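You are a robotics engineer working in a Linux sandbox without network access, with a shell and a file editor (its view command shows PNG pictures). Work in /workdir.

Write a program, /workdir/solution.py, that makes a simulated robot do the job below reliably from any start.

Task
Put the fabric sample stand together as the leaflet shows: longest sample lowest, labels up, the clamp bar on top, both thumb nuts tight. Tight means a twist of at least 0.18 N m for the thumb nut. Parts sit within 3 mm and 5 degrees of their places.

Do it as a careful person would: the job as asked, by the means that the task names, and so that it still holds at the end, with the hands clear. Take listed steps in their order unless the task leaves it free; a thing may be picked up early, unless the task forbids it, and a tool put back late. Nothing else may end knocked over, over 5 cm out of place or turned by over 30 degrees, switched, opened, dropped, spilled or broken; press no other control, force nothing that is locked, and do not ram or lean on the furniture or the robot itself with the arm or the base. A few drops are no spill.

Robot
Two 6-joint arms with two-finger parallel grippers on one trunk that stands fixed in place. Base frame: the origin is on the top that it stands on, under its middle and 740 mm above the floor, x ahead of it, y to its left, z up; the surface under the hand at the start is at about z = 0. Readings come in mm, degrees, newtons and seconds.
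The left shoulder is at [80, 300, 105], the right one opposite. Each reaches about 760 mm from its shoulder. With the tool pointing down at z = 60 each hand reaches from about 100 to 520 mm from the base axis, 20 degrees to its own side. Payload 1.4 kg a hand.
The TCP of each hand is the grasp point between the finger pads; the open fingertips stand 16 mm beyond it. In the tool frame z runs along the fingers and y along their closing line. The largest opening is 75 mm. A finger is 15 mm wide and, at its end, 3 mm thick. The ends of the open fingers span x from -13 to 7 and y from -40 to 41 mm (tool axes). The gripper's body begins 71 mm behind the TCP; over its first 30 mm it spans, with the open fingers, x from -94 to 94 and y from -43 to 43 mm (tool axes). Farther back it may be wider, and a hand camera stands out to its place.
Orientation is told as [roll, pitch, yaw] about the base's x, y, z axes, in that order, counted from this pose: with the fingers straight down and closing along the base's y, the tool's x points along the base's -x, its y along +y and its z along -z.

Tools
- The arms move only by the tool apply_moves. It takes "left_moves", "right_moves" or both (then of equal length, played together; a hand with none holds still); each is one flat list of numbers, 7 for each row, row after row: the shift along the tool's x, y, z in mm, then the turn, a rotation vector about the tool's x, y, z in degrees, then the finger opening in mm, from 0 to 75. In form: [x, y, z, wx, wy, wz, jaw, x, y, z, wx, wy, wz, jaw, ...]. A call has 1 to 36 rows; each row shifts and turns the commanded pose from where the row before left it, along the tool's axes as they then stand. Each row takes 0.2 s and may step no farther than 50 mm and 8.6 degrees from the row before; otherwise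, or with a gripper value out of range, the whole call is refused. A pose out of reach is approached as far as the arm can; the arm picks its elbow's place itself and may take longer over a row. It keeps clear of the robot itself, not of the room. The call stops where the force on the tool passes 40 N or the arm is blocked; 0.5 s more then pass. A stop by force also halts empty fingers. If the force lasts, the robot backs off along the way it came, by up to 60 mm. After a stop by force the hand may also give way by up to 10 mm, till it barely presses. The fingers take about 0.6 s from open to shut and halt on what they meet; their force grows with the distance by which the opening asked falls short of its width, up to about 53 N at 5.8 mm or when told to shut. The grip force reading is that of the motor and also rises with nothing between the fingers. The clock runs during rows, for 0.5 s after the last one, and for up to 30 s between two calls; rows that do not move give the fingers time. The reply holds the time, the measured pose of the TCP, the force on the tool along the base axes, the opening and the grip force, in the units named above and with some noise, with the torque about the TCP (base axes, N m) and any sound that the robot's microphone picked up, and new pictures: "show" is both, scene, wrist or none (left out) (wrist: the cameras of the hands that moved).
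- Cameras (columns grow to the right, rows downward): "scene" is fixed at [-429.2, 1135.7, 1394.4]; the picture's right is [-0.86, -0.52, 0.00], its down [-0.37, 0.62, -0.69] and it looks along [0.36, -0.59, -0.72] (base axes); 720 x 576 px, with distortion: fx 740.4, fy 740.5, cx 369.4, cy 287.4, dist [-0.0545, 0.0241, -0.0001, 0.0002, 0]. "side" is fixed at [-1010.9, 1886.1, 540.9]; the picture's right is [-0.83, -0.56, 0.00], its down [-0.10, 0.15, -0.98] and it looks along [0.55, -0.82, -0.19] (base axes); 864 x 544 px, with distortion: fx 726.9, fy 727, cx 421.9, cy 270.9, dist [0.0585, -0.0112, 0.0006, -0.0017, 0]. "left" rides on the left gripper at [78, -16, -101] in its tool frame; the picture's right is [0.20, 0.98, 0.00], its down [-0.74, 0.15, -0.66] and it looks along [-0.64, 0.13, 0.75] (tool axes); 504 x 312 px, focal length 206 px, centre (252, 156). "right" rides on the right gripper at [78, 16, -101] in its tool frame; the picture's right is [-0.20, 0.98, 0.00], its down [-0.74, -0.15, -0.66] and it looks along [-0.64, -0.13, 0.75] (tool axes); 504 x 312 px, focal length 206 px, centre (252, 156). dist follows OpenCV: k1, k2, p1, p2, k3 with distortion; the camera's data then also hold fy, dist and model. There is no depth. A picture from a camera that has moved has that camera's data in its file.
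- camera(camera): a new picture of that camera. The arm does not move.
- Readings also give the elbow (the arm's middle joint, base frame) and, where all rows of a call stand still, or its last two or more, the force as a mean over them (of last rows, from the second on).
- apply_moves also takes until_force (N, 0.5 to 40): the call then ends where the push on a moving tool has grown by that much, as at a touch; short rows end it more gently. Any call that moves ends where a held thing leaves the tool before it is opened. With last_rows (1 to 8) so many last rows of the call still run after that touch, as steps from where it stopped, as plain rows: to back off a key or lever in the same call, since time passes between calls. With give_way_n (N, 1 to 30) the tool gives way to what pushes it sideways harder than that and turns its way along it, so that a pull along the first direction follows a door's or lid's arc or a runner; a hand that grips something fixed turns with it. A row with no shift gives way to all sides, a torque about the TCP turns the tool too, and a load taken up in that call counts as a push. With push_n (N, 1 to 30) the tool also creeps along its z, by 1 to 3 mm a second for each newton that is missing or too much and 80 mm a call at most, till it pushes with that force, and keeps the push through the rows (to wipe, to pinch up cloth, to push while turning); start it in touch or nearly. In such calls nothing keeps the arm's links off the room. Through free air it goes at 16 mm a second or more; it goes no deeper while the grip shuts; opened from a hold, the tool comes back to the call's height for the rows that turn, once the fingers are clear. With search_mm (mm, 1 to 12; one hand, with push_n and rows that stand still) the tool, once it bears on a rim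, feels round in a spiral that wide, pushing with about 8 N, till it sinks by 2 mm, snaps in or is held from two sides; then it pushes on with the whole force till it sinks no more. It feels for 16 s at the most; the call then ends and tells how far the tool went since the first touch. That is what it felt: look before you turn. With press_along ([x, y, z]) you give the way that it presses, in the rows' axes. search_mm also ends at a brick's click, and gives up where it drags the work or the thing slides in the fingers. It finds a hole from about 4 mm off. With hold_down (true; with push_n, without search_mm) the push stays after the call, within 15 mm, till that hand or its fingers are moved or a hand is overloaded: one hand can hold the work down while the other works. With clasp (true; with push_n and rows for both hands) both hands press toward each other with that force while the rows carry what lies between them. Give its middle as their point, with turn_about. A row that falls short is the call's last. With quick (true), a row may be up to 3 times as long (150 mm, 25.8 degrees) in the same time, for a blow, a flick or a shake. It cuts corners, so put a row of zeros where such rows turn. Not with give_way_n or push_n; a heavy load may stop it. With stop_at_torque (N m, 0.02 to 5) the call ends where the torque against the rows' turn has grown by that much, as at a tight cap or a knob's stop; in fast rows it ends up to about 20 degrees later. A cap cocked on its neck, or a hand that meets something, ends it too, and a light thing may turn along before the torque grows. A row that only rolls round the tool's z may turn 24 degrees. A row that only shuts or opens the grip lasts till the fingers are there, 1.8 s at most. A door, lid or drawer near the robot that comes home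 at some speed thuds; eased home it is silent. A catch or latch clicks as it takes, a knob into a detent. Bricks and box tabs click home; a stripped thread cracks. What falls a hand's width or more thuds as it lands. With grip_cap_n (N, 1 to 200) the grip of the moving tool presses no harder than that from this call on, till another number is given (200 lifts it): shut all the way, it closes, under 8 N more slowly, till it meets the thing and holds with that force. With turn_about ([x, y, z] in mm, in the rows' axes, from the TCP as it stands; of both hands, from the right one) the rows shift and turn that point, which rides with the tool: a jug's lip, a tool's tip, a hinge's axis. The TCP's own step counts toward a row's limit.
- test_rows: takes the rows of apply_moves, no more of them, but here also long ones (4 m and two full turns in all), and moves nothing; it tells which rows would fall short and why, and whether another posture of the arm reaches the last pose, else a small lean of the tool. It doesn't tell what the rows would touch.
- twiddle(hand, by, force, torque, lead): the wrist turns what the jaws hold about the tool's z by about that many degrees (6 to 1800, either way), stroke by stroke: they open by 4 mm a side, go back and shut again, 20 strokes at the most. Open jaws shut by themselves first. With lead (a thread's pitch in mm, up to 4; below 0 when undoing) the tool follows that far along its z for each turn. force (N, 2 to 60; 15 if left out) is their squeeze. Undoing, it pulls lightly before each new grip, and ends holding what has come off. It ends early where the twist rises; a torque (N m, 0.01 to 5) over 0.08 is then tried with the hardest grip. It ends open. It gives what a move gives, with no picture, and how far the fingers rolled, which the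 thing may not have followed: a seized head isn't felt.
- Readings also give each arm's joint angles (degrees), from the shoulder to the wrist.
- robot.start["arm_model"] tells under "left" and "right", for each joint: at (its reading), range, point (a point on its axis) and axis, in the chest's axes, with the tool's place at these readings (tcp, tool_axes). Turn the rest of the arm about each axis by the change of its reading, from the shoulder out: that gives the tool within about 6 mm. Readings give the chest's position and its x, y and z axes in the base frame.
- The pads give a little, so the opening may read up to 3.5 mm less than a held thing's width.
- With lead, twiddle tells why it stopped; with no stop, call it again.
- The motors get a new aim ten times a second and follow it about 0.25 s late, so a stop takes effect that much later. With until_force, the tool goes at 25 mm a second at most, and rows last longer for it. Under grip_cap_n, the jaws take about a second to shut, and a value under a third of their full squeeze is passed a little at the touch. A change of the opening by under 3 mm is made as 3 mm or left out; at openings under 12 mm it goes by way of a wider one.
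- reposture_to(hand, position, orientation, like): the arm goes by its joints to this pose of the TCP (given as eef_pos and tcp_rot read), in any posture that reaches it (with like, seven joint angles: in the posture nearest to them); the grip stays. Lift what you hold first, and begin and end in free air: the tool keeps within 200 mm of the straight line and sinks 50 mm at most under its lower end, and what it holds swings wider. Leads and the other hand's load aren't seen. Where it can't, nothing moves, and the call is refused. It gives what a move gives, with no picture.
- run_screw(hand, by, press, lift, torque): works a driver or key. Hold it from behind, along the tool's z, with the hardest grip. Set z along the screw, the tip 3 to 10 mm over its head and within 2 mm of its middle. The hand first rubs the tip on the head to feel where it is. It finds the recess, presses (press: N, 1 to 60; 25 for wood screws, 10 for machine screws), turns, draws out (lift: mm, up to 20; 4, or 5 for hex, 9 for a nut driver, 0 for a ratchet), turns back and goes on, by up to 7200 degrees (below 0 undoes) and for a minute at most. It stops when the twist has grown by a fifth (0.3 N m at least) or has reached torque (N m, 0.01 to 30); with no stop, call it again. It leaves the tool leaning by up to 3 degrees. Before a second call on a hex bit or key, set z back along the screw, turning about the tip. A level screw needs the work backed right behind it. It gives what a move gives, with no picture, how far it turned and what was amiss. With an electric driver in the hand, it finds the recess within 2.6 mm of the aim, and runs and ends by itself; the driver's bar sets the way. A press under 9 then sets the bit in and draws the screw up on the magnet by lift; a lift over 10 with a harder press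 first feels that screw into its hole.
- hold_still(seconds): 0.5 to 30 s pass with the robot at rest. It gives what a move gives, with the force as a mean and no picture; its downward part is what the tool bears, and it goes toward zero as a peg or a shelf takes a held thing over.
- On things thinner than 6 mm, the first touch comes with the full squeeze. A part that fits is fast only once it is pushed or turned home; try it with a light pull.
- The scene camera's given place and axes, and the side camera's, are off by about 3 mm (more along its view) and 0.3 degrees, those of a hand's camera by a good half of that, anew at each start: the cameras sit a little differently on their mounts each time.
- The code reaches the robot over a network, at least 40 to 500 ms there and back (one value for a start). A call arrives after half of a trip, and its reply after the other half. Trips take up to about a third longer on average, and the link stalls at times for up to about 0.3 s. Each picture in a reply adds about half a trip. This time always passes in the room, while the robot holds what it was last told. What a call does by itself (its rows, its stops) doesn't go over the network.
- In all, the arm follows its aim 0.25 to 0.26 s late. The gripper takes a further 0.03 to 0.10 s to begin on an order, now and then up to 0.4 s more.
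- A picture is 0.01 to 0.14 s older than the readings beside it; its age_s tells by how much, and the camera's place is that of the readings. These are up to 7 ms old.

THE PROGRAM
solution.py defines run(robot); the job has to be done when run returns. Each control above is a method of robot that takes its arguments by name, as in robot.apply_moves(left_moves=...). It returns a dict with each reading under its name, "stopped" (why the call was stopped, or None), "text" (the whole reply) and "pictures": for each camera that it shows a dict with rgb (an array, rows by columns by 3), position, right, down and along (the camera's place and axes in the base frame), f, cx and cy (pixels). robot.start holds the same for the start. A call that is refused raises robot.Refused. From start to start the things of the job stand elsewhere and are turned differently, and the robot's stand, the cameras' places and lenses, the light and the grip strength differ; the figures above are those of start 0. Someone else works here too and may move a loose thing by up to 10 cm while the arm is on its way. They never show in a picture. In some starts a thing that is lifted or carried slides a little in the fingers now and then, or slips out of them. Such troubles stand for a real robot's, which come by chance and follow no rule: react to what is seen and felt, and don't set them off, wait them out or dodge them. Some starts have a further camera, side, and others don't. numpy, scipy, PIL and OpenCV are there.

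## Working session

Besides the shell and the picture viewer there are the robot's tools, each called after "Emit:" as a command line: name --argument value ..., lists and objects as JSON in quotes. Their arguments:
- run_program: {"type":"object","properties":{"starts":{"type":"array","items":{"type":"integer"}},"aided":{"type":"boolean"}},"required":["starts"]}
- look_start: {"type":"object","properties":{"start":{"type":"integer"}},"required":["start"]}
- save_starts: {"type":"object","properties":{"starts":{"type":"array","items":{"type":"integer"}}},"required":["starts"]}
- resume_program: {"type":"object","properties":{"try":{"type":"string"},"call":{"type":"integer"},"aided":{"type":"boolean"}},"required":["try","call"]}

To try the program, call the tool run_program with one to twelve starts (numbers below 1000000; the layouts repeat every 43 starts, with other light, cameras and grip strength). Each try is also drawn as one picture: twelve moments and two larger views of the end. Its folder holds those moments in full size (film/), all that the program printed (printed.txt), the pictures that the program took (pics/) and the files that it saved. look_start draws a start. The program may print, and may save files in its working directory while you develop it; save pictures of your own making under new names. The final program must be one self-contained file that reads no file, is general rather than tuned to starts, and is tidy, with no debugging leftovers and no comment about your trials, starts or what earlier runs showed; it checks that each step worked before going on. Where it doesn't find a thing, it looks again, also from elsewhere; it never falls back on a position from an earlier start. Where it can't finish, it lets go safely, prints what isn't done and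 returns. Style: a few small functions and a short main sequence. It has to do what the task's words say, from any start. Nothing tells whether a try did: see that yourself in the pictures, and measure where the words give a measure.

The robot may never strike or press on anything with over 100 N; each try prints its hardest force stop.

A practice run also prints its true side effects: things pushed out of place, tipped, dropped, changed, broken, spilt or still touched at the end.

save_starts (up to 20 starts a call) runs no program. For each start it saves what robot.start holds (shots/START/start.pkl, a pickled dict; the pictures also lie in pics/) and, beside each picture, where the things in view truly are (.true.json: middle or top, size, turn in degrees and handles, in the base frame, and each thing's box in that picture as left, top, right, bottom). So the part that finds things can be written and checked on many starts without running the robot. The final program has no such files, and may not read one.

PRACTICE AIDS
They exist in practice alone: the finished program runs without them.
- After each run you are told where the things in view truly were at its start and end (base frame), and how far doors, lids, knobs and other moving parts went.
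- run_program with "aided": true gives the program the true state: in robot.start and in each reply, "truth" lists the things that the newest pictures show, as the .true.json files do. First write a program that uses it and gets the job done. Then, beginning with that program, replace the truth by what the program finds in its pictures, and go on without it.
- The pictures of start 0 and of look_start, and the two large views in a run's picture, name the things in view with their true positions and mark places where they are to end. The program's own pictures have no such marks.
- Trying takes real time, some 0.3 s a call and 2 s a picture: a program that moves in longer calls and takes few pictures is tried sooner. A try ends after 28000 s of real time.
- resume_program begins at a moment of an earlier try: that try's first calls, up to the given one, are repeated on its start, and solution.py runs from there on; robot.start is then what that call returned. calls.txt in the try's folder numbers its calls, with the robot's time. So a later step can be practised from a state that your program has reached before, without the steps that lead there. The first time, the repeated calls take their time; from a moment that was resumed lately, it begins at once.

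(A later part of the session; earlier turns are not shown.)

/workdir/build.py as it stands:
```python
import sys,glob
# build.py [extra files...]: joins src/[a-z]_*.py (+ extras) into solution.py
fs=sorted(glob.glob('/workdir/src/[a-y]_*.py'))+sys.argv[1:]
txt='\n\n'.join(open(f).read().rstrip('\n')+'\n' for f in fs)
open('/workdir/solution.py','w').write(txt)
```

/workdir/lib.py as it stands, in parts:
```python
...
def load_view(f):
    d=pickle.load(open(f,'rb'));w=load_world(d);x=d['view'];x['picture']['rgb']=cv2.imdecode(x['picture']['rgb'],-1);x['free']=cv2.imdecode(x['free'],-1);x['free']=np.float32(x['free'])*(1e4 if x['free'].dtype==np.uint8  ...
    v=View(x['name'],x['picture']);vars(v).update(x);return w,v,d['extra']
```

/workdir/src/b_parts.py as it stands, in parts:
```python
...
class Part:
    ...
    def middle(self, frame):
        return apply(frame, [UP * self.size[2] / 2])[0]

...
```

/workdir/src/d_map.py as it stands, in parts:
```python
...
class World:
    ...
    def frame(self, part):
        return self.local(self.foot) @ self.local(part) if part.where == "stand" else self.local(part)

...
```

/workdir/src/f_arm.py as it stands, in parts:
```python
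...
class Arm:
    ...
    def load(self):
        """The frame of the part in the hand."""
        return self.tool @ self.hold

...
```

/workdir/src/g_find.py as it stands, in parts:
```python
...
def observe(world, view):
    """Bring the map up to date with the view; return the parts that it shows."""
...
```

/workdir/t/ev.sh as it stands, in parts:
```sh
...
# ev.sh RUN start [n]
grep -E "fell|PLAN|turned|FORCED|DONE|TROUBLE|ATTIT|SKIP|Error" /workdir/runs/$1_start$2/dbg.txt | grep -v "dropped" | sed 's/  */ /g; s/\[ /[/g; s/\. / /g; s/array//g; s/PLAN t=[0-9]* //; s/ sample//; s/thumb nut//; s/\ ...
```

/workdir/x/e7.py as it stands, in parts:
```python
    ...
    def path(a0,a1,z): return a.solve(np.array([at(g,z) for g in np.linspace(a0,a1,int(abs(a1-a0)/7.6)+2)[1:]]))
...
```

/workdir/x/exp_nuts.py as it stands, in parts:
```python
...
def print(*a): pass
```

```bash
cd /workdir; export OMP_NUM_THREADS=1 OPENBLAS_NUM_THREADS=1
cat > /tmp/chk3.py <<'E'
import sys,re;sys.path.insert(0,'/workdir')
from lib import *
ims=[]
for s,n,name in ((521,247,'red'),(527,234,'red'),(513,465,'first'),(533,420,'red'),(527,227,'beige'),(527,281,'red'),(521,264,'beige'),(515,530,'red'),(515,553,'red'),(514,254,'beige'),(521,285,'red'),(527,225,'first')):
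    d=f'runs/043_start{s}';w,v,_=load_view(f'{d}/o{n:04d}.pkl');p=[p for p in w.parts if p.name.startswith(name)][0]
    T={e.get('n'):e['reply'].get('truth') for e in pickle.load(open(d+'/log.pkl','rb'))}
    t=[(t['centre'],t['tilt']) for t in T[n] or [] if t['size'][1]==p.size[0] or name=='first' and 'nut' in t['name']]
    b=p.where,p.fallen,p.upset,p.middle(w.frame(p));r=observe(w,v)
    print(s,n,name,b,p in r,p.where,t,[l.strip()[:70] for l in open(d+'/dbg.txt') if l.startswith(f'[{n}]')][:2])
E
timeout 560 python3 /tmp/chk3.py
```

```text
521 247 red ('stand', False, False, array([402.05, 121.17,  55.8 ])) False stand [([403.0, 120.0, 56.0], 0)] ['[247]   obs scene dcam 0.1 0.0 foot red ? beig grey clam firs seco | l']
527 234 red ('stand', False, False, array([354.82, 119.94,  55.8 ])) False stand [([354.0, 119.0, 56.0], 0)] ['[234]   obs left dcam 0.0 0.0 foot? red ? beig? | lost']
513 465 first ('table', True, False, array([527.55,  60.91,  13.96])) False table [([529.0, 61.0, 14.0], 90), ([397.0, 139.0, 9.0], 0)] ['[465]   obs left dcam 0.7 0.1 foot clam firs | lost', '[465]   ATTITUDE 3 (array([530.5,  60.8,  10.7]), array([ 0.,  0., 10.']
533 420 red ('stand', False, False, array([ 402.55, -180.5 ,   55.81])) False stand [([405.0, -180.0, 56.0], 0)] ['[420]   obs scene dcam 0.0 0.0 foot red ? beig grey seco | lost']
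527 227 beige ('table', True, False, array([375.39, 140.13, 100.05])) False table [([364.0, 133.0, 84.0], 66)] ['[227]   obs left dcam 0.6 0.0 foot beig | lost', '[227] TROUBLE the beige sample has been moved']
527 281 red ('stand', False, False, array([355.05, 119.78,  55.8 ])) False stand [([354.0, 119.0, 56.0], 0)] ['[281]   obs left dcam 0.1 0.0 foot red ? beig? clam firs? | lost']
521 264 beige ('table', True, False, array([423.29,  89.66,  85.52])) False table [([412.0, 106.0, 84.0], 64)] ['[264]   REPLACE beige sample [-5.8 11.2 -9.3 73.7 -5.1 -0.6]', '[264]   obs left dcam 0.3 0.1 foot red  beig firs | lost']
515 530 red ('stand', False, False, array([353.17,  18.51,  55.8 ])) False stand [([355.0, 20.0, 56.0], 0)] ['[530]   obs scene dcam 0.0 0.0 foot red ? beig clam firs seco | lost']
515 553 red ('stand', False, False, array([353.17,  17.96,  55.8 ])) False stand [([355.0, 20.0, 56.0], 0)] ['[553]   obs right dcam 0.4 0.1 red ? beig firs seco | lost']
514 254 beige ('table', True, False, array([422.43, -54.4 ,  95.97])) False table [([415.0, -66.0, 84.0], 64)] ['[254]   REPLACE beige sample [ 12.6 -12.3 -28.9  38.1   0.7   5.9]', '[254]   obs right dcam 0.0 0.0 beig | lost']
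521 285 red ('stand', False, False, array([402.01, 121.12,  55.8 ])) False stand [([403.0, 120.0, 56.0], 0)] ['[285]   obs right dcam 0.2 0.1 foot red ? firs | lost beig']
527 225 first ('table', False, False, array([503.22, 168.79,   8.3 ])) False table [([67.0, 137.0, 9.0], 0), ([494.0, 138.0, 9.0], 0)] ['[225]   obs left dcam 0.6 0.2 foot beig? firs | lost']
```

```bash
cd /workdir; python3 build.py x/dev.py x/exp_nuts.py; python3 -c "import ast;ast.parse(open('solution.py').read())"; cp -r src src_bak_2335; df -h /workdir | tail -1
```

```text
/dev/vda        252G   19G   63G  23% /
```

Emit:
run_program --starts '[554,555,556,557,558,560,564,573,596,587,593,585]' --aided true

```text
start 554: the program ran to its end; ended at 1845 s after 891 calls; force stops 0; side effects: none; picture: runs/044_start554/film.png
truly, at the start (base frame, mm): fabric sample middle [324.0, -348.0, 4.0], turned -94.0 degrees; fabric sample middle [342.0, 84.0, 4.0], turned -90.0 degrees; fabric sample middle [218.0, 297.0, 4.0], turned 158.0 degrees; fabric sample middle [434.0, -240.0, 4.0], turned 96.0 degrees; fabric sample middle [413.0, 189.0, 4.0], turned -68.0 degrees; fabric sample middle [339.0, -501.0, 4.0], turned -166.0 degrees; fabric sample middle [148.0, -409.0, 4.0], turned -172.0 degrees; clamp bar middle [197.0, -201.0, 5.0], turned -97.0 degrees; thumb nut middle [521.0, 272.0, 9.0], turned 0.0 degrees; thumb nut middle [555.0, 220.0, 9.0], turned -157.0 degrees; sample stand foot middle [365.0, -80.0, 49.0], turned -90.0 degrees; sample stand leaflet middle [679.0, -80.0, 133.0], turned -90.0 degrees; model tree middle [340.0, 720.0, 32.0], turned -90.0 degrees; model trunk middle [475.0, 720.0, 16.0], turned -90.0 degrees
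truly, at the end (base frame, mm): fabric sample middle [362.0, -81.0, 24.0], turned -89.0 degrees; fabric sample middle [372.0, -80.0, 32.0], turned -89.0 degrees; fabric sample middle [383.0, -80.0, 40.0], turned -89.0 degrees; fabric sample middle [394.0, -81.0, 48.0], turned -90.0 degrees; fabric sample middle [404.0, -80.0, 56.0], turned -90.0 degrees; fabric sample middle [414.0, -80.0, 64.0], turned -90.0 degrees; fabric sample middle [425.0, -80.0, 72.0], turned -89.0 degrees; clamp bar middle [436.0, -80.0, 81.0], turned -91.0 degrees; thumb nut middle [421.0, -68.0, 99.0], turned -52.0 degrees; thumb nut middle [465.0, -80.0, 100.0], turned 66.0 degrees; sample stand foot middle [365.0, -80.0, 49.0], turned -90.0 degrees; sample stand leaflet middle [679.0, -80.0, 133.0], turned -90.0 degrees; model armchair middle [255.0, 720.0, 26.0], turned -90.0 degrees; model tree middle [340.0, 720.0, 32.0], turned -90.0 degrees; model side table middle [340.0, 805.0, 23.0], turned -90.0 degrees; model trunk middle [475.0, 720.0, 16.0], turned -90.0 degrees

start 555: the program ran to its end; ended at 2129 s after 925 calls; force stops 0; side effects: none; picture: runs/044_start555/film.png
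truly, at the start (base frame, mm): fabric sample middle [188.0, -102.0, 4.0], turned -99.0 degrees; fabric sample middle [268.0, 324.0, 4.0], turned 98.0 degrees; fabric sample middle [364.0, 496.0, 4.0], turned -54.0 degrees; fabric sample middle [448.0, -8.0, 4.0], turned -92.0 degrees; fabric sample middle [466.0, 315.0, 4.0], turned -6.0 degrees; fabric sample middle [555.0, -260.0, 4.0], turned -30.0 degrees; fabric sample middle [222.0, -300.0, 4.0], turned -107.0 degrees; clamp bar middle [131.0, 127.0, 5.0], turned -88.0 degrees; thumb nut middle [547.0, 267.0, 9.0], turned -178.0 degrees; thumb nut middle [540.0, 148.0, 9.0], turned 106.0 degrees; sample stand foot middle [365.0, 120.0, 49.0], turned -90.0 degrees; sample stand leaflet middle [681.0, 133.0, 133.0], turned -92.0 degrees
truly, at the end (base frame, mm): fabric sample middle [361.0, 119.0, 24.0], turned -90.0 degrees; fabric sample middle [373.0, 121.0, 32.0], turned -90.0 degrees; fabric sample middle [383.0, 120.0, 40.0], turned -90.0 degrees; fabric sample middle [394.0, 120.0, 48.0], turned -90.0 degrees; fabric sample middle [404.0, 120.0, 56.0], turned -90.0 degrees; fabric sample middle [414.0, 120.0, 64.0], turned -90.0 degrees; fabric sample middle [424.0, 120.0, 72.0], turned -90.0 degrees; clamp bar middle [436.0, 120.0, 81.0], turned -90.0 degrees; thumb nut middle [465.0, 120.0, 100.0], turned 147.0 degrees; thumb nut middle [324.0, 723.0, 13.0], turned 103.0 degrees; sample stand foot middle [365.0, 120.0, 49.0], turned -90.0 degrees

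start 556: the program ran to its end; ended at 1855 s after 727 calls; force stops 0; side effects: none; picture: runs/044_start556/film.png
truly, at the start (base frame, mm): fabric sample middle [628.0, -226.0, 4.0], turned 136.0 degrees; fabric sample middle [281.0, -5.0, 4.0], turned -42.0 degrees; fabric sample middle [130.0, 158.0, 4.0], turned -22.0 degrees; fabric sample middle [539.0, -135.0, 4.0], turned -27.0 degrees; fabric sample middle [253.0, 80.0, 4.0], turned -46.0 degrees; fabric sample middle [781.0, -271.0, 4.0], turned 36.0 degrees; fabric sample middle [440.0, -470.0, 4.0], turned -131.0 degrees; clamp bar middle [254.0, -250.0, 5.0], turned -51.0 degrees; thumb nut middle [199.0, -172.0, 9.0], turned -51.0 degrees; thumb nut middle [397.0, 139.0, 9.0], turned 58.0 degrees; sample stand foot middle [385.0, -81.0, 49.0], turned -45.0 degrees; sample stand leaflet middle [607.0, 141.0, 133.0], turned -45.0 degrees
truly, at the end (base frame, mm): fabric sample middle [383.0, -84.0, 24.0], turned -45.0 degrees; fabric sample middle [391.0, -77.0, 32.0], turned -44.0 degrees; fabric sample middle [398.0, -69.0, 40.0], turned -44.0 degrees; fabric sample middle [405.0, -61.0, 48.0], turned -45.0 degrees; fabric sample middle [412.0, -54.0, 56.0], turned -45.0 degrees; fabric sample middle [420.0, -47.0, 64.0], turned -45.0 degrees; fabric sample middle [428.0, -39.0, 72.0], turned -45.0 degrees; clamp bar middle [436.0, -31.0, 81.0], turned -45.0 degrees; thumb nut middle [1020.0, -144.0, 14.0], turned -55.0 degrees; thumb nut middle [524.0, 63.0, 9.0], turned 15.0 degrees; sample stand leaflet middle [607.0, 141.0, 133.0], turned -45.0 degrees; sample stand foot middle [385.0, -81.0, 49.0], turned -45.0 degrees

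start 557: the program ran to its end; ended at 2214 s after 918 calls; force stops 0; side effects: none; picture: runs/044_start557/film.png
truly, at the start (base frame, mm): fabric sample middle [413.0, -351.0, 4.0], turned -74.0 degrees; fabric sample middle [194.0, 71.0, 4.0], turned 114.0 degrees; fabric sample middle [275.0, 351.0, 4.0], turned 111.0 degrees; fabric sample middle [430.0, -208.0, 4.0], turned -82.0 degrees; fabric sample middle [539.0, 223.0, 4.0], turned -100.0 degrees; fabric sample middle [388.0, -480.0, 4.0], turned 94.0 degrees; fabric sample middle [176.0, -428.0, 4.0], turned 87.0 degrees; clamp bar middle [176.0, -199.0, 5.0], turned -93.0 degrees; thumb nut middle [478.0, 89.0, 9.0], turned -164.0 degrees; thumb nut middle [424.0, 41.0, 9.0], turned 86.0 degrees; sample stand foot middle [365.0, -80.0, 49.0], turned -90.0 degrees; sample stand leaflet middle [683.0, -101.0, 133.0], turned -91.0 degrees; model tree middle [340.0, 720.0, 32.0], turned -90.0 degrees; model trunk middle [475.0, 720.0, 16.0], turned -90.0 degrees
truly, at the end (base frame, mm): fabric sample middle [361.0, -80.0, 24.0], turned -90.0 degrees; fabric sample middle [373.0, -80.0, 32.0], turned -90.0 degrees; fabric sample middle [383.0, -80.0, 40.0], turned -89.0 degrees; fabric sample middle [393.0, -80.0, 48.0], turned -89.0 degrees; fabric sample middle [405.0, -80.0, 56.0], turned -89.0 degrees; fabric sample middle [415.0, -80.0, 64.0], turned -89.0 degrees; fabric sample middle [424.0, -79.0, 72.0], turned -90.0 degrees; clamp bar middle [436.0, -79.0, 81.0], turned -90.0 degrees; thumb nut middle [465.0, -80.0, 100.0], turned 81.0 degrees; thumb nut middle [393.0, 677.0, 14.0], turned -103.0 degrees; sample stand foot middle [365.0, -80.0, 49.0], turned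 -90.0 degrees; sample stand leaflet middle [683.0, -101.0, 133.0], turned -91.0 degrees

start 558: the program ran to its end; ended at 719 s after 342 calls; force stops 0; side effects: none; picture: runs/044_start558/film.png
truly, at the start (base frame, mm): fabric sample middle [343.0, -119.0, 4.0], turned -74.0 degrees; fabric sample middle [342.0, 134.0, 4.0], turned -86.0 degrees; fabric sample middle [269.0, 452.0, 4.0], turned 160.0 degrees; fabric sample middle [534.0, -295.0, 4.0], turned -94.0 degrees; fabric sample middle [512.0, 386.0, 4.0], turned -169.0 degrees; fabric sample middle [205.0, -434.0, 4.0], turned 148.0 degrees; fabric sample middle [259.0, -281.0, 4.0], turned -116.0 degrees; clamp bar middle [114.0, -21.0, 5.0], turned 0.0 degrees; thumb nut middle [133.0, 194.0, 9.0], turned 175.0 degrees; thumb nut middle [273.0, 235.0, 9.0], turned -178.0 degrees; sample stand foot middle [315.0, 20.0, 49.0], turned -90.0 degrees; sample stand leaflet middle [602.0, -8.0, 133.0], turned -92.0 degrees
truly, at the end (base frame, mm): fabric sample middle [311.0, 19.0, 24.0], turned -89.0 degrees; fabric sample middle [323.0, 19.0, 32.0], turned -89.0 degrees; fabric sample middle [332.0, 21.0, 40.0], turned -90.0 degrees; fabric sample middle [344.0, 20.0, 48.0], turned -90.0 degrees; fabric sample middle [355.0, 20.0, 56.0], turned -89.0 degrees; fabric sample middle [364.0, 20.0, 64.0], turned -90.0 degrees; fabric sample middle [376.0, 20.0, 72.0], turned -90.0 degrees; clamp bar middle [387.0, 21.0, 81.0], turned 90.0 degrees; thumb nut middle [133.0, 194.0, 9.0], turned 175.0 degrees; thumb nut middle [396.0, 33.0, 99.0], turned -124.0 degrees; sample stand foot middle [315.0, 20.0, 49.0], turned -90.0 degrees; sample stand leaflet middle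 [602.0, -8.0, 133.0], turned -92.0 degrees

start 560: the program ran to its end; ended at 976 s after 466 calls; force stops 0; side effects: none; picture: runs/044_start560/film.png
truly, at the start (base frame, mm): fabric sample middle [307.0, -271.0, 4.0], turned -85.0 degrees; fabric sample middle [313.0, 112.0, 4.0], turned -84.0 degrees; fabric sample middle [296.0, 357.0, 4.0], turned -126.0 degrees; fabric sample middle [466.0, -163.0, 4.0], turned 105.0 degrees; fabric sample middle [429.0, 213.0, 4.0], turned -80.0 degrees; fabric sample middle [154.0, -409.0, 4.0], turned -164.0 degrees; fabric sample middle [508.0, -434.0, 4.0], turned 69.0 degrees; clamp bar middle [276.0, -180.0, 5.0], turned 106.0 degrees; thumb nut middle [102.0, 182.0, 9.0], turned 171.0 degrees; thumb nut middle [502.0, 55.0, 9.0], turned 63.0 degrees; sample stand foot middle [365.0, -30.0, 49.0], turned -90.0 degrees; sample stand leaflet middle [686.0, -22.0, 133.0], turned -89.0 degrees
truly, at the end (base frame, mm): fabric sample middle [362.0, -31.0, 24.0], turned -90.0 degrees; fabric sample middle [372.0, -30.0, 32.0], turned -90.0 degrees; fabric sample middle [383.0, -30.0, 40.0], turned -90.0 degrees; fabric sample middle [394.0, -30.0, 48.0], turned -89.0 degrees; fabric sample middle [404.0, -30.0, 56.0], turned -89.0 degrees; fabric sample middle [414.0, -29.0, 64.0], turned -90.0 degrees; fabric sample middle [425.0, -30.0, 72.0], turned -89.0 degrees; clamp bar middle [435.0, -29.0, 81.0], turned 90.0 degrees; thumb nut middle [319.0, 93.0, 9.0], turned 160.0 degrees; thumb nut middle [502.0, 55.0, 9.0], turned 63.0 degrees; sample stand foot middle [365.0, -30.0, 49.0], turned -90.0 degrees; sample stand leaflet middle [686.0, -22.0, 133.0], turned -89.0 degrees

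start 564: the program ran to its end; ended at 1744 s after 699 calls; force stops 0; side effects: none; picture: runs/044_start564/film.png
truly, at the start (base frame, mm): fabric sample middle [349.0, -119.0, 4.0], turned -86.0 degrees; fabric sample middle [296.0, 249.0, 4.0], turned -85.0 degrees; fabric sample middle [412.0, 477.0, 4.0], turned -93.0 degrees; fabric sample middle [452.0, 21.0, 4.0], turned -92.0 degrees; fabric sample middle [375.0, 381.0, 4.0], turned -99.0 degrees; fabric sample middle [551.0, -217.0, 4.0], turned 4.0 degrees; fabric sample middle [239.0, -242.0, 4.0], turned -53.0 degrees; clamp bar middle [116.0, 53.0, 5.0], turned 39.0 degrees; thumb nut middle [216.0, 498.0, 9.0], turned -162.0 degrees; thumb nut middle [527.0, 295.0, 9.0], turned -142.0 degrees; sample stand foot middle [365.0, 120.0, 49.0], turned -90.0 degrees; sample stand leaflet middle [687.0, 193.0, 133.0], turned -89.0 degrees
truly, at the end (base frame, mm): fabric sample middle [362.0, 120.0, 24.0], turned -90.0 degrees; fabric sample middle [372.0, 119.0, 32.0], turned -89.0 degrees; fabric sample middle [384.0, 120.0, 40.0], turned -90.0 degrees; fabric sample middle [394.0, 120.0, 48.0], turned -89.0 degrees; fabric sample middle [404.0, 119.0, 56.0], turned -90.0 degrees; fabric sample middle [414.0, 120.0, 64.0], turned -90.0 degrees; fabric sample middle [425.0, 120.0, 72.0], turned -90.0 degrees; clamp bar middle [437.0, 120.0, 81.0], turned 90.0 degrees; thumb nut middle [426.0, 117.0, 99.0], turned -98.0 degrees; thumb nut middle [465.0, 120.0, 100.0], turned 132.0 degrees; sample stand foot middle [365.0, 120.0, 49.0], turned -90.0 degrees; sample stand leaflet middle [687.0, 193.0, 133.0], turned -89.0 degrees

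start 573: the program ran to its end; ended at 1178 s after 605 calls; force stops 0; side effects: none; picture: runs/044_start573/film.png
truly, at the start (base frame, mm): fabric sample middle [353.0, -576.0, 4.0], turned 169.0 degrees; fabric sample middle [133.0, -122.0, 4.0], turned 23.0 degrees; fabric sample middle [341.0, 235.0, 4.0], turned -59.0 degrees; fabric sample middle [423.0, -354.0, 4.0], turned -74.0 degrees; fabric sample middle [382.0, -3.0, 4.0], turned 74.0 degrees; fabric sample middle [484.0, -621.0, 4.0], turned -139.0 degrees; fabric sample middle [125.0, -422.0, 4.0], turned -8.0 degrees; clamp bar middle [213.0, -298.0, 5.0], turned 74.0 degrees; thumb nut middle [447.0, 94.0, 9.0], turned 107.0 degrees; thumb nut middle [249.0, 123.0, 9.0], turned -81.0 degrees; model trunk middle [475.0, 620.0, 16.0], turned -90.0 degrees; sample stand foot middle [365.0, -180.0, 49.0], turned -90.0 degrees
truly, at the end (base frame, mm): fabric sample middle [362.0, -180.0, 24.0], turned -90.0 degrees; fabric sample middle [373.0, -180.0, 32.0], turned -90.0 degrees; fabric sample middle [383.0, -179.0, 40.0], turned -90.0 degrees; fabric sample middle [393.0, -180.0, 48.0], turned -90.0 degrees; fabric sample middle [404.0, -180.0, 56.0], turned -90.0 degrees; fabric sample middle [414.0, -180.0, 64.0], turned -90.0 degrees; fabric sample middle [425.0, -180.0, 72.0], turned -90.0 degrees; clamp bar middle [436.0, -181.0, 81.0], turned 90.0 degrees; thumb nut middle [465.0, -180.0, 100.0], turned 115.0 degrees; thumb nut middle [132.0, -290.0, 14.0], turned 10.0 degrees; sample stand foot middle [365.0, -180.0, 49.0], turned -90.0 degrees; model trunk middle [475.0, 620.0, 16.0], turned -90.0 degrees; model sideboard middle [475.0, 750.0, 35.0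], turned -90.0 degrees

start 596: the program ran to its end; ended at 2308 s after 1065 calls; force stops 0; side effects: none; picture: runs/044_start596/film.png
truly, at the start (base frame, mm): fabric sample middle [401.0, -203.0, 4.0], turned -92.0 degrees; fabric sample middle [379.0, 137.0, 4.0], turned -96.0 degrees; fabric sample middle [531.0, 399.0, 4.0], turned 97.0 degrees; fabric sample middle [453.0, -109.0, 4.0], turned -92.0 degrees; fabric sample middle [428.0, 233.0, 4.0], turned -79.0 degrees; fabric sample middle [535.0, -357.0, 4.0], turned 104.0 degrees; fabric sample middle [259.0, -340.0, 4.0], turned -28.0 degrees; clamp bar middle [196.0, -199.0, 5.0], turned -133.0 degrees; thumb nut middle [544.0, 92.0, 9.0], turned -90.0 degrees; thumb nut middle [127.0, 241.0, 9.0], turned -11.0 degrees; sample stand foot middle [365.0, 20.0, 49.0], turned -90.0 degrees; sample stand leaflet middle [685.0, 10.0, 133.0], turned -91.0 degrees
truly, at the end (base frame, mm): fabric sample middle [361.0, 20.0, 24.0], turned -90.0 degrees; fabric sample middle [373.0, 20.0, 32.0], turned -90.0 degrees; fabric sample middle [382.0, 20.0, 40.0], turned -90.0 degrees; fabric sample middle [393.0, 20.0, 48.0], turned -90.0 degrees; fabric sample middle [405.0, 20.0, 56.0], turned -90.0 degrees; fabric sample middle [415.0, 20.0, 64.0], turned -90.0 degrees; fabric sample middle [424.0, 20.0, 72.0], turned -90.0 degrees; clamp bar middle [436.0, 19.0, 81.0], turned -90.0 degrees; thumb nut middle [344.0, 962.0, 14.0], turned -80.0 degrees; thumb nut middle [127.0, 241.0, 9.0], turned -11.0 degrees; model armchair middle [255.0, 820.0, 26.0], turned -90.0 degrees; sample stand foot middle [365.0, 20.0, 49.0], turned -90.0 degrees; model tree middle [340.0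, 820.0, 32.0], turned -90.0 degrees

start 587: the program ran to its end; ended at 1398 s after 662 calls; force stops 0; side effects: none; picture: runs/044_start587/film.png
truly, at the start (base frame, mm): fabric sample middle [190.0, -445.0, 4.0], turned 93.0 degrees; fabric sample middle [384.0, -33.0, 4.0], turned -92.0 degrees; fabric sample middle [422.0, 110.0, 4.0], turned -95.0 degrees; fabric sample middle [447.0, -278.0, 4.0], turned -85.0 degrees; fabric sample middle [174.0, 127.0, 4.0], turned 153.0 degrees; fabric sample middle [454.0, -516.0, 4.0], turned -47.0 degrees; fabric sample middle [263.0, -587.0, 4.0], turned 81.0 degrees; clamp bar middle [199.0, -285.0, 5.0], turned -98.0 degrees; thumb nut middle [267.0, 114.0, 9.0], turned -77.0 degrees; thumb nut middle [539.0, -61.0, 9.0], turned -11.0 degrees; sample stand foot middle [365.0, -180.0, 49.0], turned -90.0 degrees; sample stand leaflet middle [679.0, -186.0, 133.0], turned -92.0 degrees; model tree middle [340.0, 620.0, 32.0], turned -90.0 degrees; model trunk middle [475.0, 620.0, 16.0], turned -90.0 degrees; model armchair middle [255.0, 620.0, 26.0], turned -90.0 degrees
truly, at the end (base frame, mm): fabric sample middle [361.0, -180.0, 24.0], turned -90.0 degrees; fabric sample middle [372.0, -180.0, 32.0], turned -90.0 degrees; fabric sample middle [383.0, -180.0, 40.0], turned -90.0 degrees; fabric sample middle [394.0, -181.0, 48.0], turned -90.0 degrees; fabric sample middle [403.0, -180.0, 56.0], turned -90.0 degrees; fabric sample middle [414.0, -179.0, 64.0], turned -90.0 degrees; fabric sample middle [424.0, -180.0, 72.0], turned -90.0 degrees; clamp bar middle [436.0, -180.0, 81.0], turned -90.0 degrees; thumb nut middle [407.0, -180.0, 100.0], turned -143.0 degrees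; thumb nut middle [465.0, -180.0, 100.0], turned 121.0 degrees; model armchair middle [255.0, 620.0, 26.0], turned -90.0 degrees; model tree middle [340.0, 620.0, 32.0], turned -90.0 degrees; model trunk middle [475.0, 620.0, 16.0], turned -90.0 degrees; sample stand foot middle [365.0, -180.0, 49.0], turned -90.0 degrees

start 593: the program ran to its end; ended at 1126 s after 377 calls; force stops 0; side effects: none; picture: runs/044_start593/film.png
truly, at the start (base frame, mm): fabric sample middle [543.0, -311.0, 4.0], turned -45.0 degrees; fabric sample middle [214.0, -127.0, 4.0], turned 138.0 degrees; fabric sample middle [141.0, 204.0, 4.0], turned 143.0 degrees; fabric sample middle [513.0, -209.0, 4.0], turned -50.0 degrees; fabric sample middle [221.0, 53.0, 4.0], turned -73.0 degrees; fabric sample middle [805.0, -216.0, 4.0], turned 179.0 degrees; fabric sample middle [296.0, -477.0, 4.0], turned 45.0 degrees; clamp bar middle [661.0, -429.0, 5.0], turned 172.0 degrees; thumb nut middle [95.0, -51.0, 9.0], turned 113.0 degrees; thumb nut middle [329.0, 16.0, 9.0], turned 79.0 degrees; sample stand leaflet middle [586.0, 71.0, 133.0], turned -42.0 degrees; sample stand foot middle [385.0, -152.0, 49.0], turned -45.0 degrees
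truly, at the end (base frame, mm): fabric sample middle [384.0, -155.0, 24.0], turned -44.0 degrees; fabric sample middle [391.0, -146.0, 32.0], turned -45.0 degrees; fabric sample middle [398.0, -140.0, 40.0], turned -45.0 degrees; fabric sample middle [406.0, -131.0, 48.0], turned -45.0 degrees; fabric sample middle [413.0, -124.0, 56.0], turned -45.0 degrees; fabric sample middle [803.0, -217.0, 4.0], turned 178.0 degrees; fabric sample middle [296.0, -477.0, 4.0], turned 45.0 degrees; clamp bar middle [661.0, -429.0, 5.0], turned 172.0 degrees; thumb nut middle [95.0, -51.0, 9.0], turned 113.0 degrees; thumb nut middle [329.0, 16.0, 9.0], turned 79.0 degrees; sample stand leaflet middle [586.0, 64.0, 133.0], turned -41.0 degrees; sample stand foot middle [385.0, -152.0, 49.0], turned -45.0 degrees

start 585: the program ran to its end; ended at 1205 s after 616 calls; force stops 0; side effects: none; picture: runs/044_start585/film.png
truly, at the start (base frame, mm): fabric sample middle [383.0, -424.0, 4.0], turned -93.0 degrees; fabric sample middle [336.0, -79.0, 4.0], turned -95.0 degrees; fabric sample middle [366.0, 240.0, 4.0], turned 160.0 degrees; fabric sample middle [379.0, -326.0, 4.0], turned -104.0 degrees; fabric sample middle [300.0, 68.0, 4.0], turned -104.0 degrees; fabric sample middle [477.0, -534.0, 4.0], turned -73.0 degrees; fabric sample middle [124.0, -472.0, 4.0], turned -94.0 degrees; clamp bar middle [175.0, -312.0, 5.0], turned -50.0 degrees; thumb nut middle [138.0, -138.0, 9.0], turned 5.0 degrees; thumb nut middle [544.0, -88.0, 9.0], turned 156.0 degrees; sample stand foot middle [365.0, -180.0, 49.0], turned -90.0 degrees; sample stand leaflet middle [682.0, -146.0, 133.0], turned -89.0 degrees; model tree middle [340.0, 620.0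, 32.0], turned -90.0 degrees; model trunk middle [475.0, 620.0, 16.0], turned -90.0 degrees; model armchair middle [255.0, 620.0, 26.0], turned -90.0 degrees; model side table middle [340.0, 705.0, 23.0], turned -90.0 degrees
truly, at the end (base frame, mm): fabric sample middle [362.0, -181.0, 24.0], turned -90.0 degrees; fabric sample middle [372.0, -181.0, 32.0], turned -90.0 degrees; fabric sample middle [383.0, -181.0, 40.0], turned -90.0 degrees; fabric sample middle [393.0, -180.0, 48.0], turned -90.0 degrees; fabric sample middle [404.0, -180.0, 56.0], turned -90.0 degrees; fabric sample middle [414.0, -180.0, 64.0], turned -90.0 degrees; fabric sample middle [425.0, -181.0, 72.0], turned -90.0 degrees; clamp bar middle [436.0, -180.0, 81.0], turned -90.0 degrees; thumb nut middle [465.0, -180.0, 100.0], turned -90.0 degrees; thumb nut middle [407.0, -180.0, 100.0], turned -28.0 degrees; model armchair middle [255.0, 620.0, 26.0], turned -90.0 degrees; model tree middle [340.0, 620.0, 32.0], turned -90.0 degrees; model side table middle [340.0, 705.0, 23.0], turned -90.0 degrees; model coffee table middle [255.0, 755.0, 20.0], turned -90.0 degrees; model trunk middle [475.0, 620.0, 16.0], turned -90.0 degrees; sample stand foot middle [365.0, -180.0, 49.0], turned -90.0 degrees
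```

```bash
cd /workdir; awk '/DONE red/{f=1} f' runs/044_start593/dbg.txt | grep -vE "tap|obs scene" | sed 's/  */ /g; s/\[ /[/g; s/array//g; s/thumb nut//' | cut -c1-170 | head -60; for s in 558 560; do echo == $s; tail -14 runs/044_start$s/dbg.txt | sed 's/  */ /g' | cut -c1-170; done
```

```text
[258] DONE red sample [([413.0, -124.0, 56.0], -45.0, 0)]
[258] PLAN t=636 beige sample [806.8 -216.4 -0. -89.7] ('drag', 'right', 22.5, ([61.9, -18. , 8. , -178.6]), 54, ([500.2, -338.4, -0. , -89.7]))
[260] obs right dcam 3.1 0.6 beig clam | lost 
[262] obs right dcam 0.7 0.1 beig | lost 
[263] over [-0.6 -1.3 7.2 0.2 0.7 -0.1] [805.6 -216.4 0. -88.7] [([805.0, -216.0, 4.0], 179.0, 0)]
[267] PLAN t=660 beige sample [497.3 -337. 0. -88.8] ('mount', 'right', 0.4, ([0., 0., 0., 180.]), 15, ([49.5, 0. , 59.8, 0. ]))
[269] obs right dcam 0.6 0.2 beig? grey clam | lost 
[271] obs right dcam 0.7 0.1 beig? grey clam | lost 
[271] TROUBLE the beige sample isn't where it was
[274] TROUBLE neither arm can get near the beige sample
[278] obs right dcam 0.4 0.1 clam | lost beig
[279] PLAN t=767 beige sample [742.4 -213. 45.6 -80.6] None
[279] TROUBLE neither arm can get at the beige sample
[282] TROUBLE neither arm can get near the beige sample
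[286] obs right dcam 0.5 0.2 foot red grey clam | lost beig
[287] PLAN t=927 beige sample [789.8 -215.2 12.6 -84.1] ('drag', 'right', 19.6, ([11.1, -11. , 8. , -180. ]), 52, ([492.6, -358.7, 12.6, -84.1]))
[289] obs right dcam 1.5 0.2 beig | lost 
[291] obs right dcam 1.5 0.2 beig | lost 
[292] over [-0.9 -1.8 19.1 -0.1 0. -0.3] [802.8 -213.7 4.5 -87.2] [([806.0, -216.0, 4.0], 180.0, 0)]
[299] obs right dcam 0.4 0.3 foot red beig? clam | lost 
[301] obs right dcam 0.4 0.1 beig? grey clam | lost 
[303] obs right dcam 0.3 0.1 foot red beig? clam | lost 
[303] LEANING beige table map [487.8 -356.2 -3. ] 3 fit None False [([803.0, -217.0, 4.0], 178.0, 0)]
[303] PLAN t=1083 beige sample [487.9 -356. -7. -87.2] ('mount', 'right', 1.7, ([12.1, 0. , 0. , 180. ]), 15, ([49.5, 0. , 59.8, 0. ]))
[305] obs right dcam 0.7 0.2 beig? grey clam | lost 
[307] obs right dcam 0.7 0.1 beig? grey clam | lost 
[307] TROUBLE the beige sample isn't where it was
[310] TROUBLE neither arm can get near the beige sample
[314] obs right dcam 0.2 0.2 foot red firs | lost beig
[317] obs right dcam 0.3 0.0 foot red grey | lost beig
[320] obs right dcam 0.5 0.1 foot grey | lost beig
[321] PLAN t=1310 beige sample [772.8 -217.1 23. -100.8] ('drag', 'right', 11.9, ([55.3, -11. , 8. , -177.6]), 44, ([473.1, -230.5, 23. , -100.8]))
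[323] obs right dcam 1.8 0.3 beig | lost 
[323] TROUBLE the beige sample has been moved
[323] open M [-0.02, 0.01, 0.0] [-3.6, 0.3, -0.5] 0.0
[327] TROUBLE neither arm can get near the beige sample
[331] obs right dcam 0.5 0.1 foot red grey | lost beig
[332] PLAN t=1481 beige sample [772.8 -215.8 23.1 -86.2] ('drag', 'right', 14.1, ([12.4, -18. , 8. , 170.9]), 43, ([474.3, -246.1, 23.1, -86.2]))
[334] obs right dcam 2.7 0.4 beig | lost 
[334] TROUBLE the beige sample has been moved
[334] open M [0.0, 0.01, 0.02] [-4.2, 0.2, -1.3] 0.0
[338] TROUBLE neither arm can get near the beige sample
[342] obs right dcam 0.3 0.0 foot red grey? firs | lost beig
[345] obs right dcam 0.2 0.1 grey clam | lost beig
[346] PLAN t=1636 beige sample [784.4 -216.3 14.9 -85.9] ('drag', 'right', 19.8, ([33.2, -11. , 8. , -0.2]), 55, ([482.9, -350.5, 14.9, -85.9]))
[348] obs right dcam 0.9 0.1 beig | lost 
[348] TROUBLE the beige sample has been moved
[348] open M [0.0, 0.06, 0.0] [-3.2, -1.1, -0.4] 0.0
[352] TROUBLE neither arm can get near the beige sample
[356] obs right dcam 0.2 0.1 foot grey | lost beig
[357] PLAN t=1713 beige sample [778.5 -216.2 19.1 -92.2] ('drag', 'right', 14.9, ([61.9, -18. , 8. , 15.2]), 43, ([538.7, -224. , 19.1, -92.2]))
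[359] obs right dcam 2.5 0.4 beig | lost 
[359] TROUBLE the beige sample has been moved
[359] open M [0.03, 0.03, 0.01] [-3.5, 0.3, -1.8] 0.0
[363] TROUBLE neither arm can get near the beige sample
[369] obs left dcam 0.1 0.0 foot red firs | lost beig
[370] PLAN t=1843 beige sample [788.8 -217.5 12. -99.6] ('drag', 'right', 20.2, ([58.5, -9.2, 8. , -168.1]), 55, ([483.1, -341.9, 12. , -99.6]))
[374] obs right dcam 1.3 0.2 beig clam | lost 
[374] TROUBLE the beige sample has been moved
[374] open M [0.01, 0.06, 0.0] [-2.5, 0.0, -0.3] 0.0
== 558
 job.assemble(part)
 ~~~~~~~~~~~~^^^^^^
 File "solution.py", line 2160, in assemble
 try: _assemble(j,part)
 ~~~~~~~~~^^^^^^^^
 File "solution.py", line 2007, in assemble
 self.search([foot, part])
 ~~~~~~~~~~~^^^^^^^^^^^^^^
 File "solution.py", line 1939, in search
 part.tried += (tools[best],) * part.fallen
 ~~~~~~~~~~~~~~~^~~~~~~~~~~~~
TypeError: can't multiply sequence by non-int of type 'numpy.bool'

[342] END t=735 clock 719.0 [('left', array([-0.2, 0.1, 0.3, 0.2, 1.5, 2.2])), ('right', array([ 0.3, 0.2, -0.1, 2.1, -1.3, -3.6]))]
== 560
 job.assemble(part)
 ~~~~~~~~~~~~^^^^^^
 File "solution.py", line 2160, in assemble
 try: _assemble(j,part)
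 ~~~~~~~~~^^^^^^^^
 File "solution.py", line 2007, in assemble
 self.search([foot, part])
 ~~~~~~~~~~~^^^^^^^^^^^^^^
 File "solution.py", line 1939, in search
 part.tried += (tools[best],) * part.fallen
 ~~~~~~~~~~~~~~~^~~~~~~~~~~~~
TypeError: can't multiply sequence by non-int of type 'numpy.bool'

[466] END t=1075 clock 975.5 [('left', array([ 0.5, 0.4, 1.1, -3.8, -2. , 0.7])), ('right', array([ 0.4, 0.5, -0.1, 1.2, -1.6, -2.6]))]
```

```bash
cd /workdir; for d in runs/0[2-4]*_start*; do s=${d##*start}; l=$((s%43)); if [ $l = 34 -o $l = 40 -o $l = 18 ] && [ -f $d/dbg.txt ]; then echo "== $d L$l"; grep -E "PLAN.*'drag'|PLAN t=[0-9]* beige|TROUBLE.*beige" $d/dbg.txt | sed 's/  */ /g; s/\[ /[/g; s/array//g; s/ sample//; s/PLAN t=[0-9]*//' | cut -c1-130 | head -6; fi; done; cat t/drag.py | head -30
```

```text
== runs/024_start147 L18
== runs/024_start163 L34
== runs/024_start169 L40
== runs/025_start190 L18
== runs/027_start147 L18
== runs/027_start163 L34
== runs/027_start190 L18
== runs/028_start163 L34
== runs/029_start233 L18
== runs/029_start249 L34
== runs/029_start255 L40
== runs/031_start276 L18
[167]  beige [770.3 -252.2 0. -153.3] ('drag', 'right', 11.6, ([60.5, -10.9, 8. , -114.1]), 42, ([500.6, -264.8, 0. , -153.3]))
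[175]  beige [503.7 -263.3 0. -153.1] ('lay', 'right', 3.3, ([0., 0., 0., -0.]), 8, ([315., -450., 0., -120.]))
[190]  beige [315.4 -450.6 0. -119.6] ('mount', 'right', 0.5, ([-12.1, 0. , 0. , 180. ]), 15, ([49.5, 0. , 59.8, 0. ]))
== runs/031_start292 L34
[202]  beige [805. -216.4 0. -90.4] ('drag', 'right', 13.8, ([57.2, -13. , 8. , -177.5]), 54, ([499.1, -340.5, 0. , -90.4]))
[206] TROUBLE the beige has been moved
[209]  beige [803.9 -261.7 0. 90.1] ('drag', 'right', 14.8, ([-57.2, 13. , 8. , 178.4]), 54, ([534. , -254.7, 0. , 90.1]))
[211] TROUBLE the beige has been moved
[214]  beige [808.5 -214.3 0. -88.4] None
[214] TROUBLE neither arm can get at the beige
== runs/031_start298 L40
[214]  beige [781. -269.3 0. 126.6] ('drag', 'right', 12.0, ([60.5, 10.9, 8. , 149.5]), 42, ([482.7, -301.4, 0. , 126.6]))
[222]  beige [488. -300.9 0. 126.5] ('lay', 'right', 3.3, ([0., 0., 0., -0.]), 0, ([315., -400., 0., 60.]))
[224] TROUBLE the beige has been moved
[226]  beige [506. -274. 0. 153.9] ('lay', 'right', 3.4, ([0., 0., 0., -0.]), 8, ([340., -325., 0., 80.]))
[241]  beige [338.7 -325.7 0. 79.6] ('mount', 'right', 0.4, ([-12.1, 0. , 0. , 180. ]), 15, ([49.5, 0. , 59.8, 0. ]))
== runs/032_start298 L40
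== runs/033_start319 L18
[172]  beige [770.9 -251.9 0. -153.1] ('drag', 'right', 11.1, ([55.5, -7.9, 11.7, -24.3]), 48, ([521.7, -355.7, 0. , -153.1]))
[180]  beige [518.9 -352.2 0. -152.8] ('lay', 'right', 3.4, ([0., 0., 0., -0.]), 8, ([290., -475., 0., -120.]))
[182] TROUBLE the beige has been moved
[184]  beige [769.3 -252.9 -0. -153.5] ('drag', 'right', 11.5, ([58.5, -9.2, 8. , -114. ]), 42, ([499.5, -265. , -0. , -153.5]))
[192]  beige [501.2 -263.7 0. -153. ] ('lay', 'right', 3.3, ([0., 0., 0., -0.]), 8, ([290., -475., 0., -120.]))
[207]  beige [289.3 -475.7 0. -119.6] ('mount', 'right', 0.4, ([0., 0., 0., 180.]), 15, ([49.5, 0. , 59.8, 0. ]))
== runs/033_start335 L34
[170]  beige [805. -217.8 -0. -90.2] ('drag', 'right', 13.9, ([55.3, -11. , 8. , -177.7]), 54, ([499.2, -342. , -0. , -90.2]))
[179]  beige [498.1 -340.9 0. -89.5] ('mount', 'right', 0.4, ([0., 0., 0., 180.]), 15, ([49.5, 0. , 59.8, 0. ]))
[183] TROUBLE the beige isn't where it was
[188]  beige [746.8 -251.1 -0. -107.1] ('drag', 'right', 11.4, ([54.3, -7.8, 11.7, -73. ]), 48, ([493. , -343.1, -0. , -107.1]))
[196]  beige [491.4 -339.9 0. -107. ] ('mount', 'right', 1.7, ([24.2, 0. , 0. , 180. ]), 15, ([49.5, 0. , 59.8, 0. ]))
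[200] TROUBLE the beige isn't where it was
== runs/033_start341 L40
[147]  beige [778.7 -270.7 -0. 126.3] ('drag', 'right', 11.9, ([58.5, 9.2, 8. , -30.3]), 48, ([509.1, -402.2, -0. , 126.3]))
[155]  beige [507.5 -401.1 0. 126.2] ('lay', 'right', 3.4, ([0., 0., 0., -0.]), 8, ([340., -325., 0., 80.]))
[159] TROUBLE the beige isn't where it was
[164]  beige [775. -271.1 0. 129. ] ('drag', 'right', 12.0, ([56.7, 6.4, 11.7, 56.8]), 48, ([506.4, -298.5, 0. , 129. ]))
[172]  beige [506.2 -299.2 0. 127. ] ('lay', 'right', 3.4, ([0., 0., 0., -0.]), 8, ([340., -325., 0., 80.]))
[174] TROUBLE the beige has been moved
== runs/034_start378 L34
[227]  beige [802.9 -217.4 -0. -90. ] ('drag', 'right', 21.8, ([55.3, -11. , 8. , -177.8]), 54, ([497.3, -341.8, -0. , -90. ]))
[236]  beige [496.4 -340.7 0. -88.7] ('mount', 'right', 0.4, ([0., 0., 0., 180.]), 15, ([49.5, 0. , 59.8, 0. ]))
[240] TROUBLE the beige isn't where it was
[245]  beige [694.3 -281.2 0. -115.6] ('drag', 'right', 10.5, ([53.9, 14.4, 11.3, -67.7]), 42, ([454.7, -267.4, 0. , -115.6]))
[253]  beige [456.1 -268.4 0. -115.5] ('lay', 'right', 3.3, ([0., 0., 0., -0.]), 0, ([215., -75., 0., 140.]))
[255] TROUBLE the beige has been moved
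== runs/035_start405 L18
[215]  beige [771.5 -251.4 0. -153.3] ('drag', 'right', 11.7, ([58.5, -9.2, 8. , -114.1]), 42, ([501.8, -264. , 0. , -153.3]))
[223]  beige [505. -262.3 0. -153. ] ('lay', 'right', 3.3, ([0., 0., 0., -0.]), 8, ([290., -475., 0., -120.]))
[238]  beige [289.9 -474.6 0. -119.9] ('mount', 'right', 0.4, ([0., 0., 0., 180.]), 15, ([49.5, 0. , 59.8, 0. ]))
== runs/035_start421 L34
[581]  beige [804.9 -216.8 -0. -90.3] ('drag', 'right', 22.0, ([55.3, -11. , 8. , -177.5]), 54, ([499.3, -341.4, -0. , -90.3]))
[591]  beige [496.4 -339.1 0. -90.2] ('mount', 'right', 0.5, ([0., 0., 0., 180.]), 15, ([49.5, 0. , 59.8, 0. ]))
[595] TROUBLE the beige isn't where it was
[600]  beige [684.3 -280.9 0. -109.6] ('drag', 'right', 10.5, ([54.2, -7.4, 11.3, -73.2]), 42, ([474.6, -270.6, 0. , -109.6]))
[608]  beige [479.2 -271.8 0. -109.8] ('mount', 'right', 3.4, ([36.3, 0. , 0. , 180. ]), 15, ([49.5, 0. , 59.8, 0. ]))
[665]  clamp bar [660.9 -430.6 -0. 81.8] ('drag', 'right', 9.9, ([37. , -13. , 13.3, 89.4]), 42, ([423.8, -393.9, -0. , 81.8]))
== runs/035_start427 L40
== runs/038_start491 L18
[180]  beige [771.2 -250.7 0. -153.1] ('drag', 'right', 11.7, ([58.5, -9.2, 8. , -114.1]), 42, ([501.5, -263.5, 0. , -153.1]))
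[188]  beige [507.6 -260.8 0. -153.1] ('lay', 'right', 3.3, ([0., 0., 0., -0.]), 8, ([290., -475., 0., -120.]))
[204]  beige [289.7 -476.4 0. -119.6] ('mount', 'right', 0.4, ([0., 0., 0., 180.]), 15, ([49.5, 0. , 59.8, 0. ]))
== runs/040_start577 L18
== runs/041_start577 L18
== runs/042_start507 L34
== runs/043_start513 L40
[311]  beige [780. -271. -0. 126.4] ('drag', 'right', 12.1, ([58.5, 9.2, 8. , -30.4]), 42, ([481.6, -302.1, -0. , 126.4]))
[319]  beige [484.8 -300.3 0. 126.5] ('lay', 'right', 3.3, ([0., 0., 0., -0.]), 0, ([315., -400., 0., 60.]))
[334]  beige [314.5 -398.9 0. 60.1] ('mount', 'right', 0.5, ([-12.1, 0. , 0. , 180. ]), 15, ([49.5, 0. , 59.8, 0. ]))
== runs/043_start534 L18
[202]  beige [770.5 -251.8 -0. -153.3] ('drag', 'right', 11.7, ([58.5, -9.2, 8. , -114.1]), 42, ([500.8, -264.2, -0. , -153.3]))
[210]  beige [504.2 -262.4 0. -153.1] ('lay', 'right', 3.3, ([0., 0., 0., -0.]), 8, ([290., -475., 0., -120.]))
[225]  beige [290.4 -476.5 0. -120.4] ('mount', 'right', 0.4, ([0., 0., 0., 180.]), 15, ([49.5, 0. , 59.8, 0. ]))
[239] TROUBLE dropped beige
[248]  beige [481.1 -188.9 -0.1 44.3] ('mount', 'right', 1.5, ([0., 0., 0., 180.]), 15, ([49.5, 0. , 59.8, 0. ]))
== runs/044_start556 L40
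[177]  beige [779.2 -269.2 0. 126.6] ('drag', 'right', 12.1, ([58.5, 9.2, 8. , -30.5]), 42, ([480.9, -301. , 0. , 126.6]))
[186]  beige [485.1 -299.7 0. 126.4] ('lay', 'right', 3.3, ([0., 0., 0., -0.]), 0, ([315., -400., 0., 60.]))
[201]  beige [315. -398.9 0. 60.2] ('mount', 'right', 0.5, ([-12.1, 0. , 0. , 180. ]), 15, ([49.5, 0. , 59.8, 0. ]))
== runs/044_start593 L34
[258]  beige [806.8 -216.4 -0. -89.7] ('drag', 'right', 22.5, ([61.9, -18. , 8. , -178.6]), 54, ([500.2, -338.4, -0. , -89.7]))
[267]  beige [497.3 -337. 0. -88.8] ('mount', 'right', 0.4, ([0., 0., 0., 180.]), 15, ([49.5, 0. , 59.8, 0. ]))
[271] TROUBLE the beige isn't where it was
[274] TROUBLE neither arm can get near the beige
[279]  beige [742.4 -213. 45.6 -80.6] None
[279] TROUBLE neither arm can get at the beige
import sys;sys.path.insert(0,'/workdir')
from lib import *
import re
np.set_printoptions(precision=1,suppress=True,linewidth=200)
for d in sys.argv[1:]:
    L=pickle.load(open(f'runs/{d}/log.pkl','rb'));lines=open(f'runs/{d}/dbg.txt').read().split('\n');on=None
    for l in lines:
        if 'PLAN' in l: on=re.sub(r'\s+',' ',l) if 'drag' in l else None
        if on and ' over ' in l:
            n=int(l[1:l.index(']')]);print(d,on[on.index('('):].replace('array','')[:100])
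            size=145 if 'beige' in on else 102 if 'clamp' in on else 0
            for e in L[n:n+4]:
                r=e['reply'];side='left' if 'left_moves' in e['kw'] else 'right';T=read_pose(r,side)
                t=[t for t in r.get('truth',[]) if t['size'][1]==size or not size and 'nut' in t['name']]
                print('  ',e['n'],len(e['kw'].get(side+'_moves',[]))//7,apply(T,[[0,0,16]])[0],inverse(side,T),r[side+'_ft_force'],r[side+'_moment'],[(x['centre'],x['yaw'],x['tilt']) for x in t])
```

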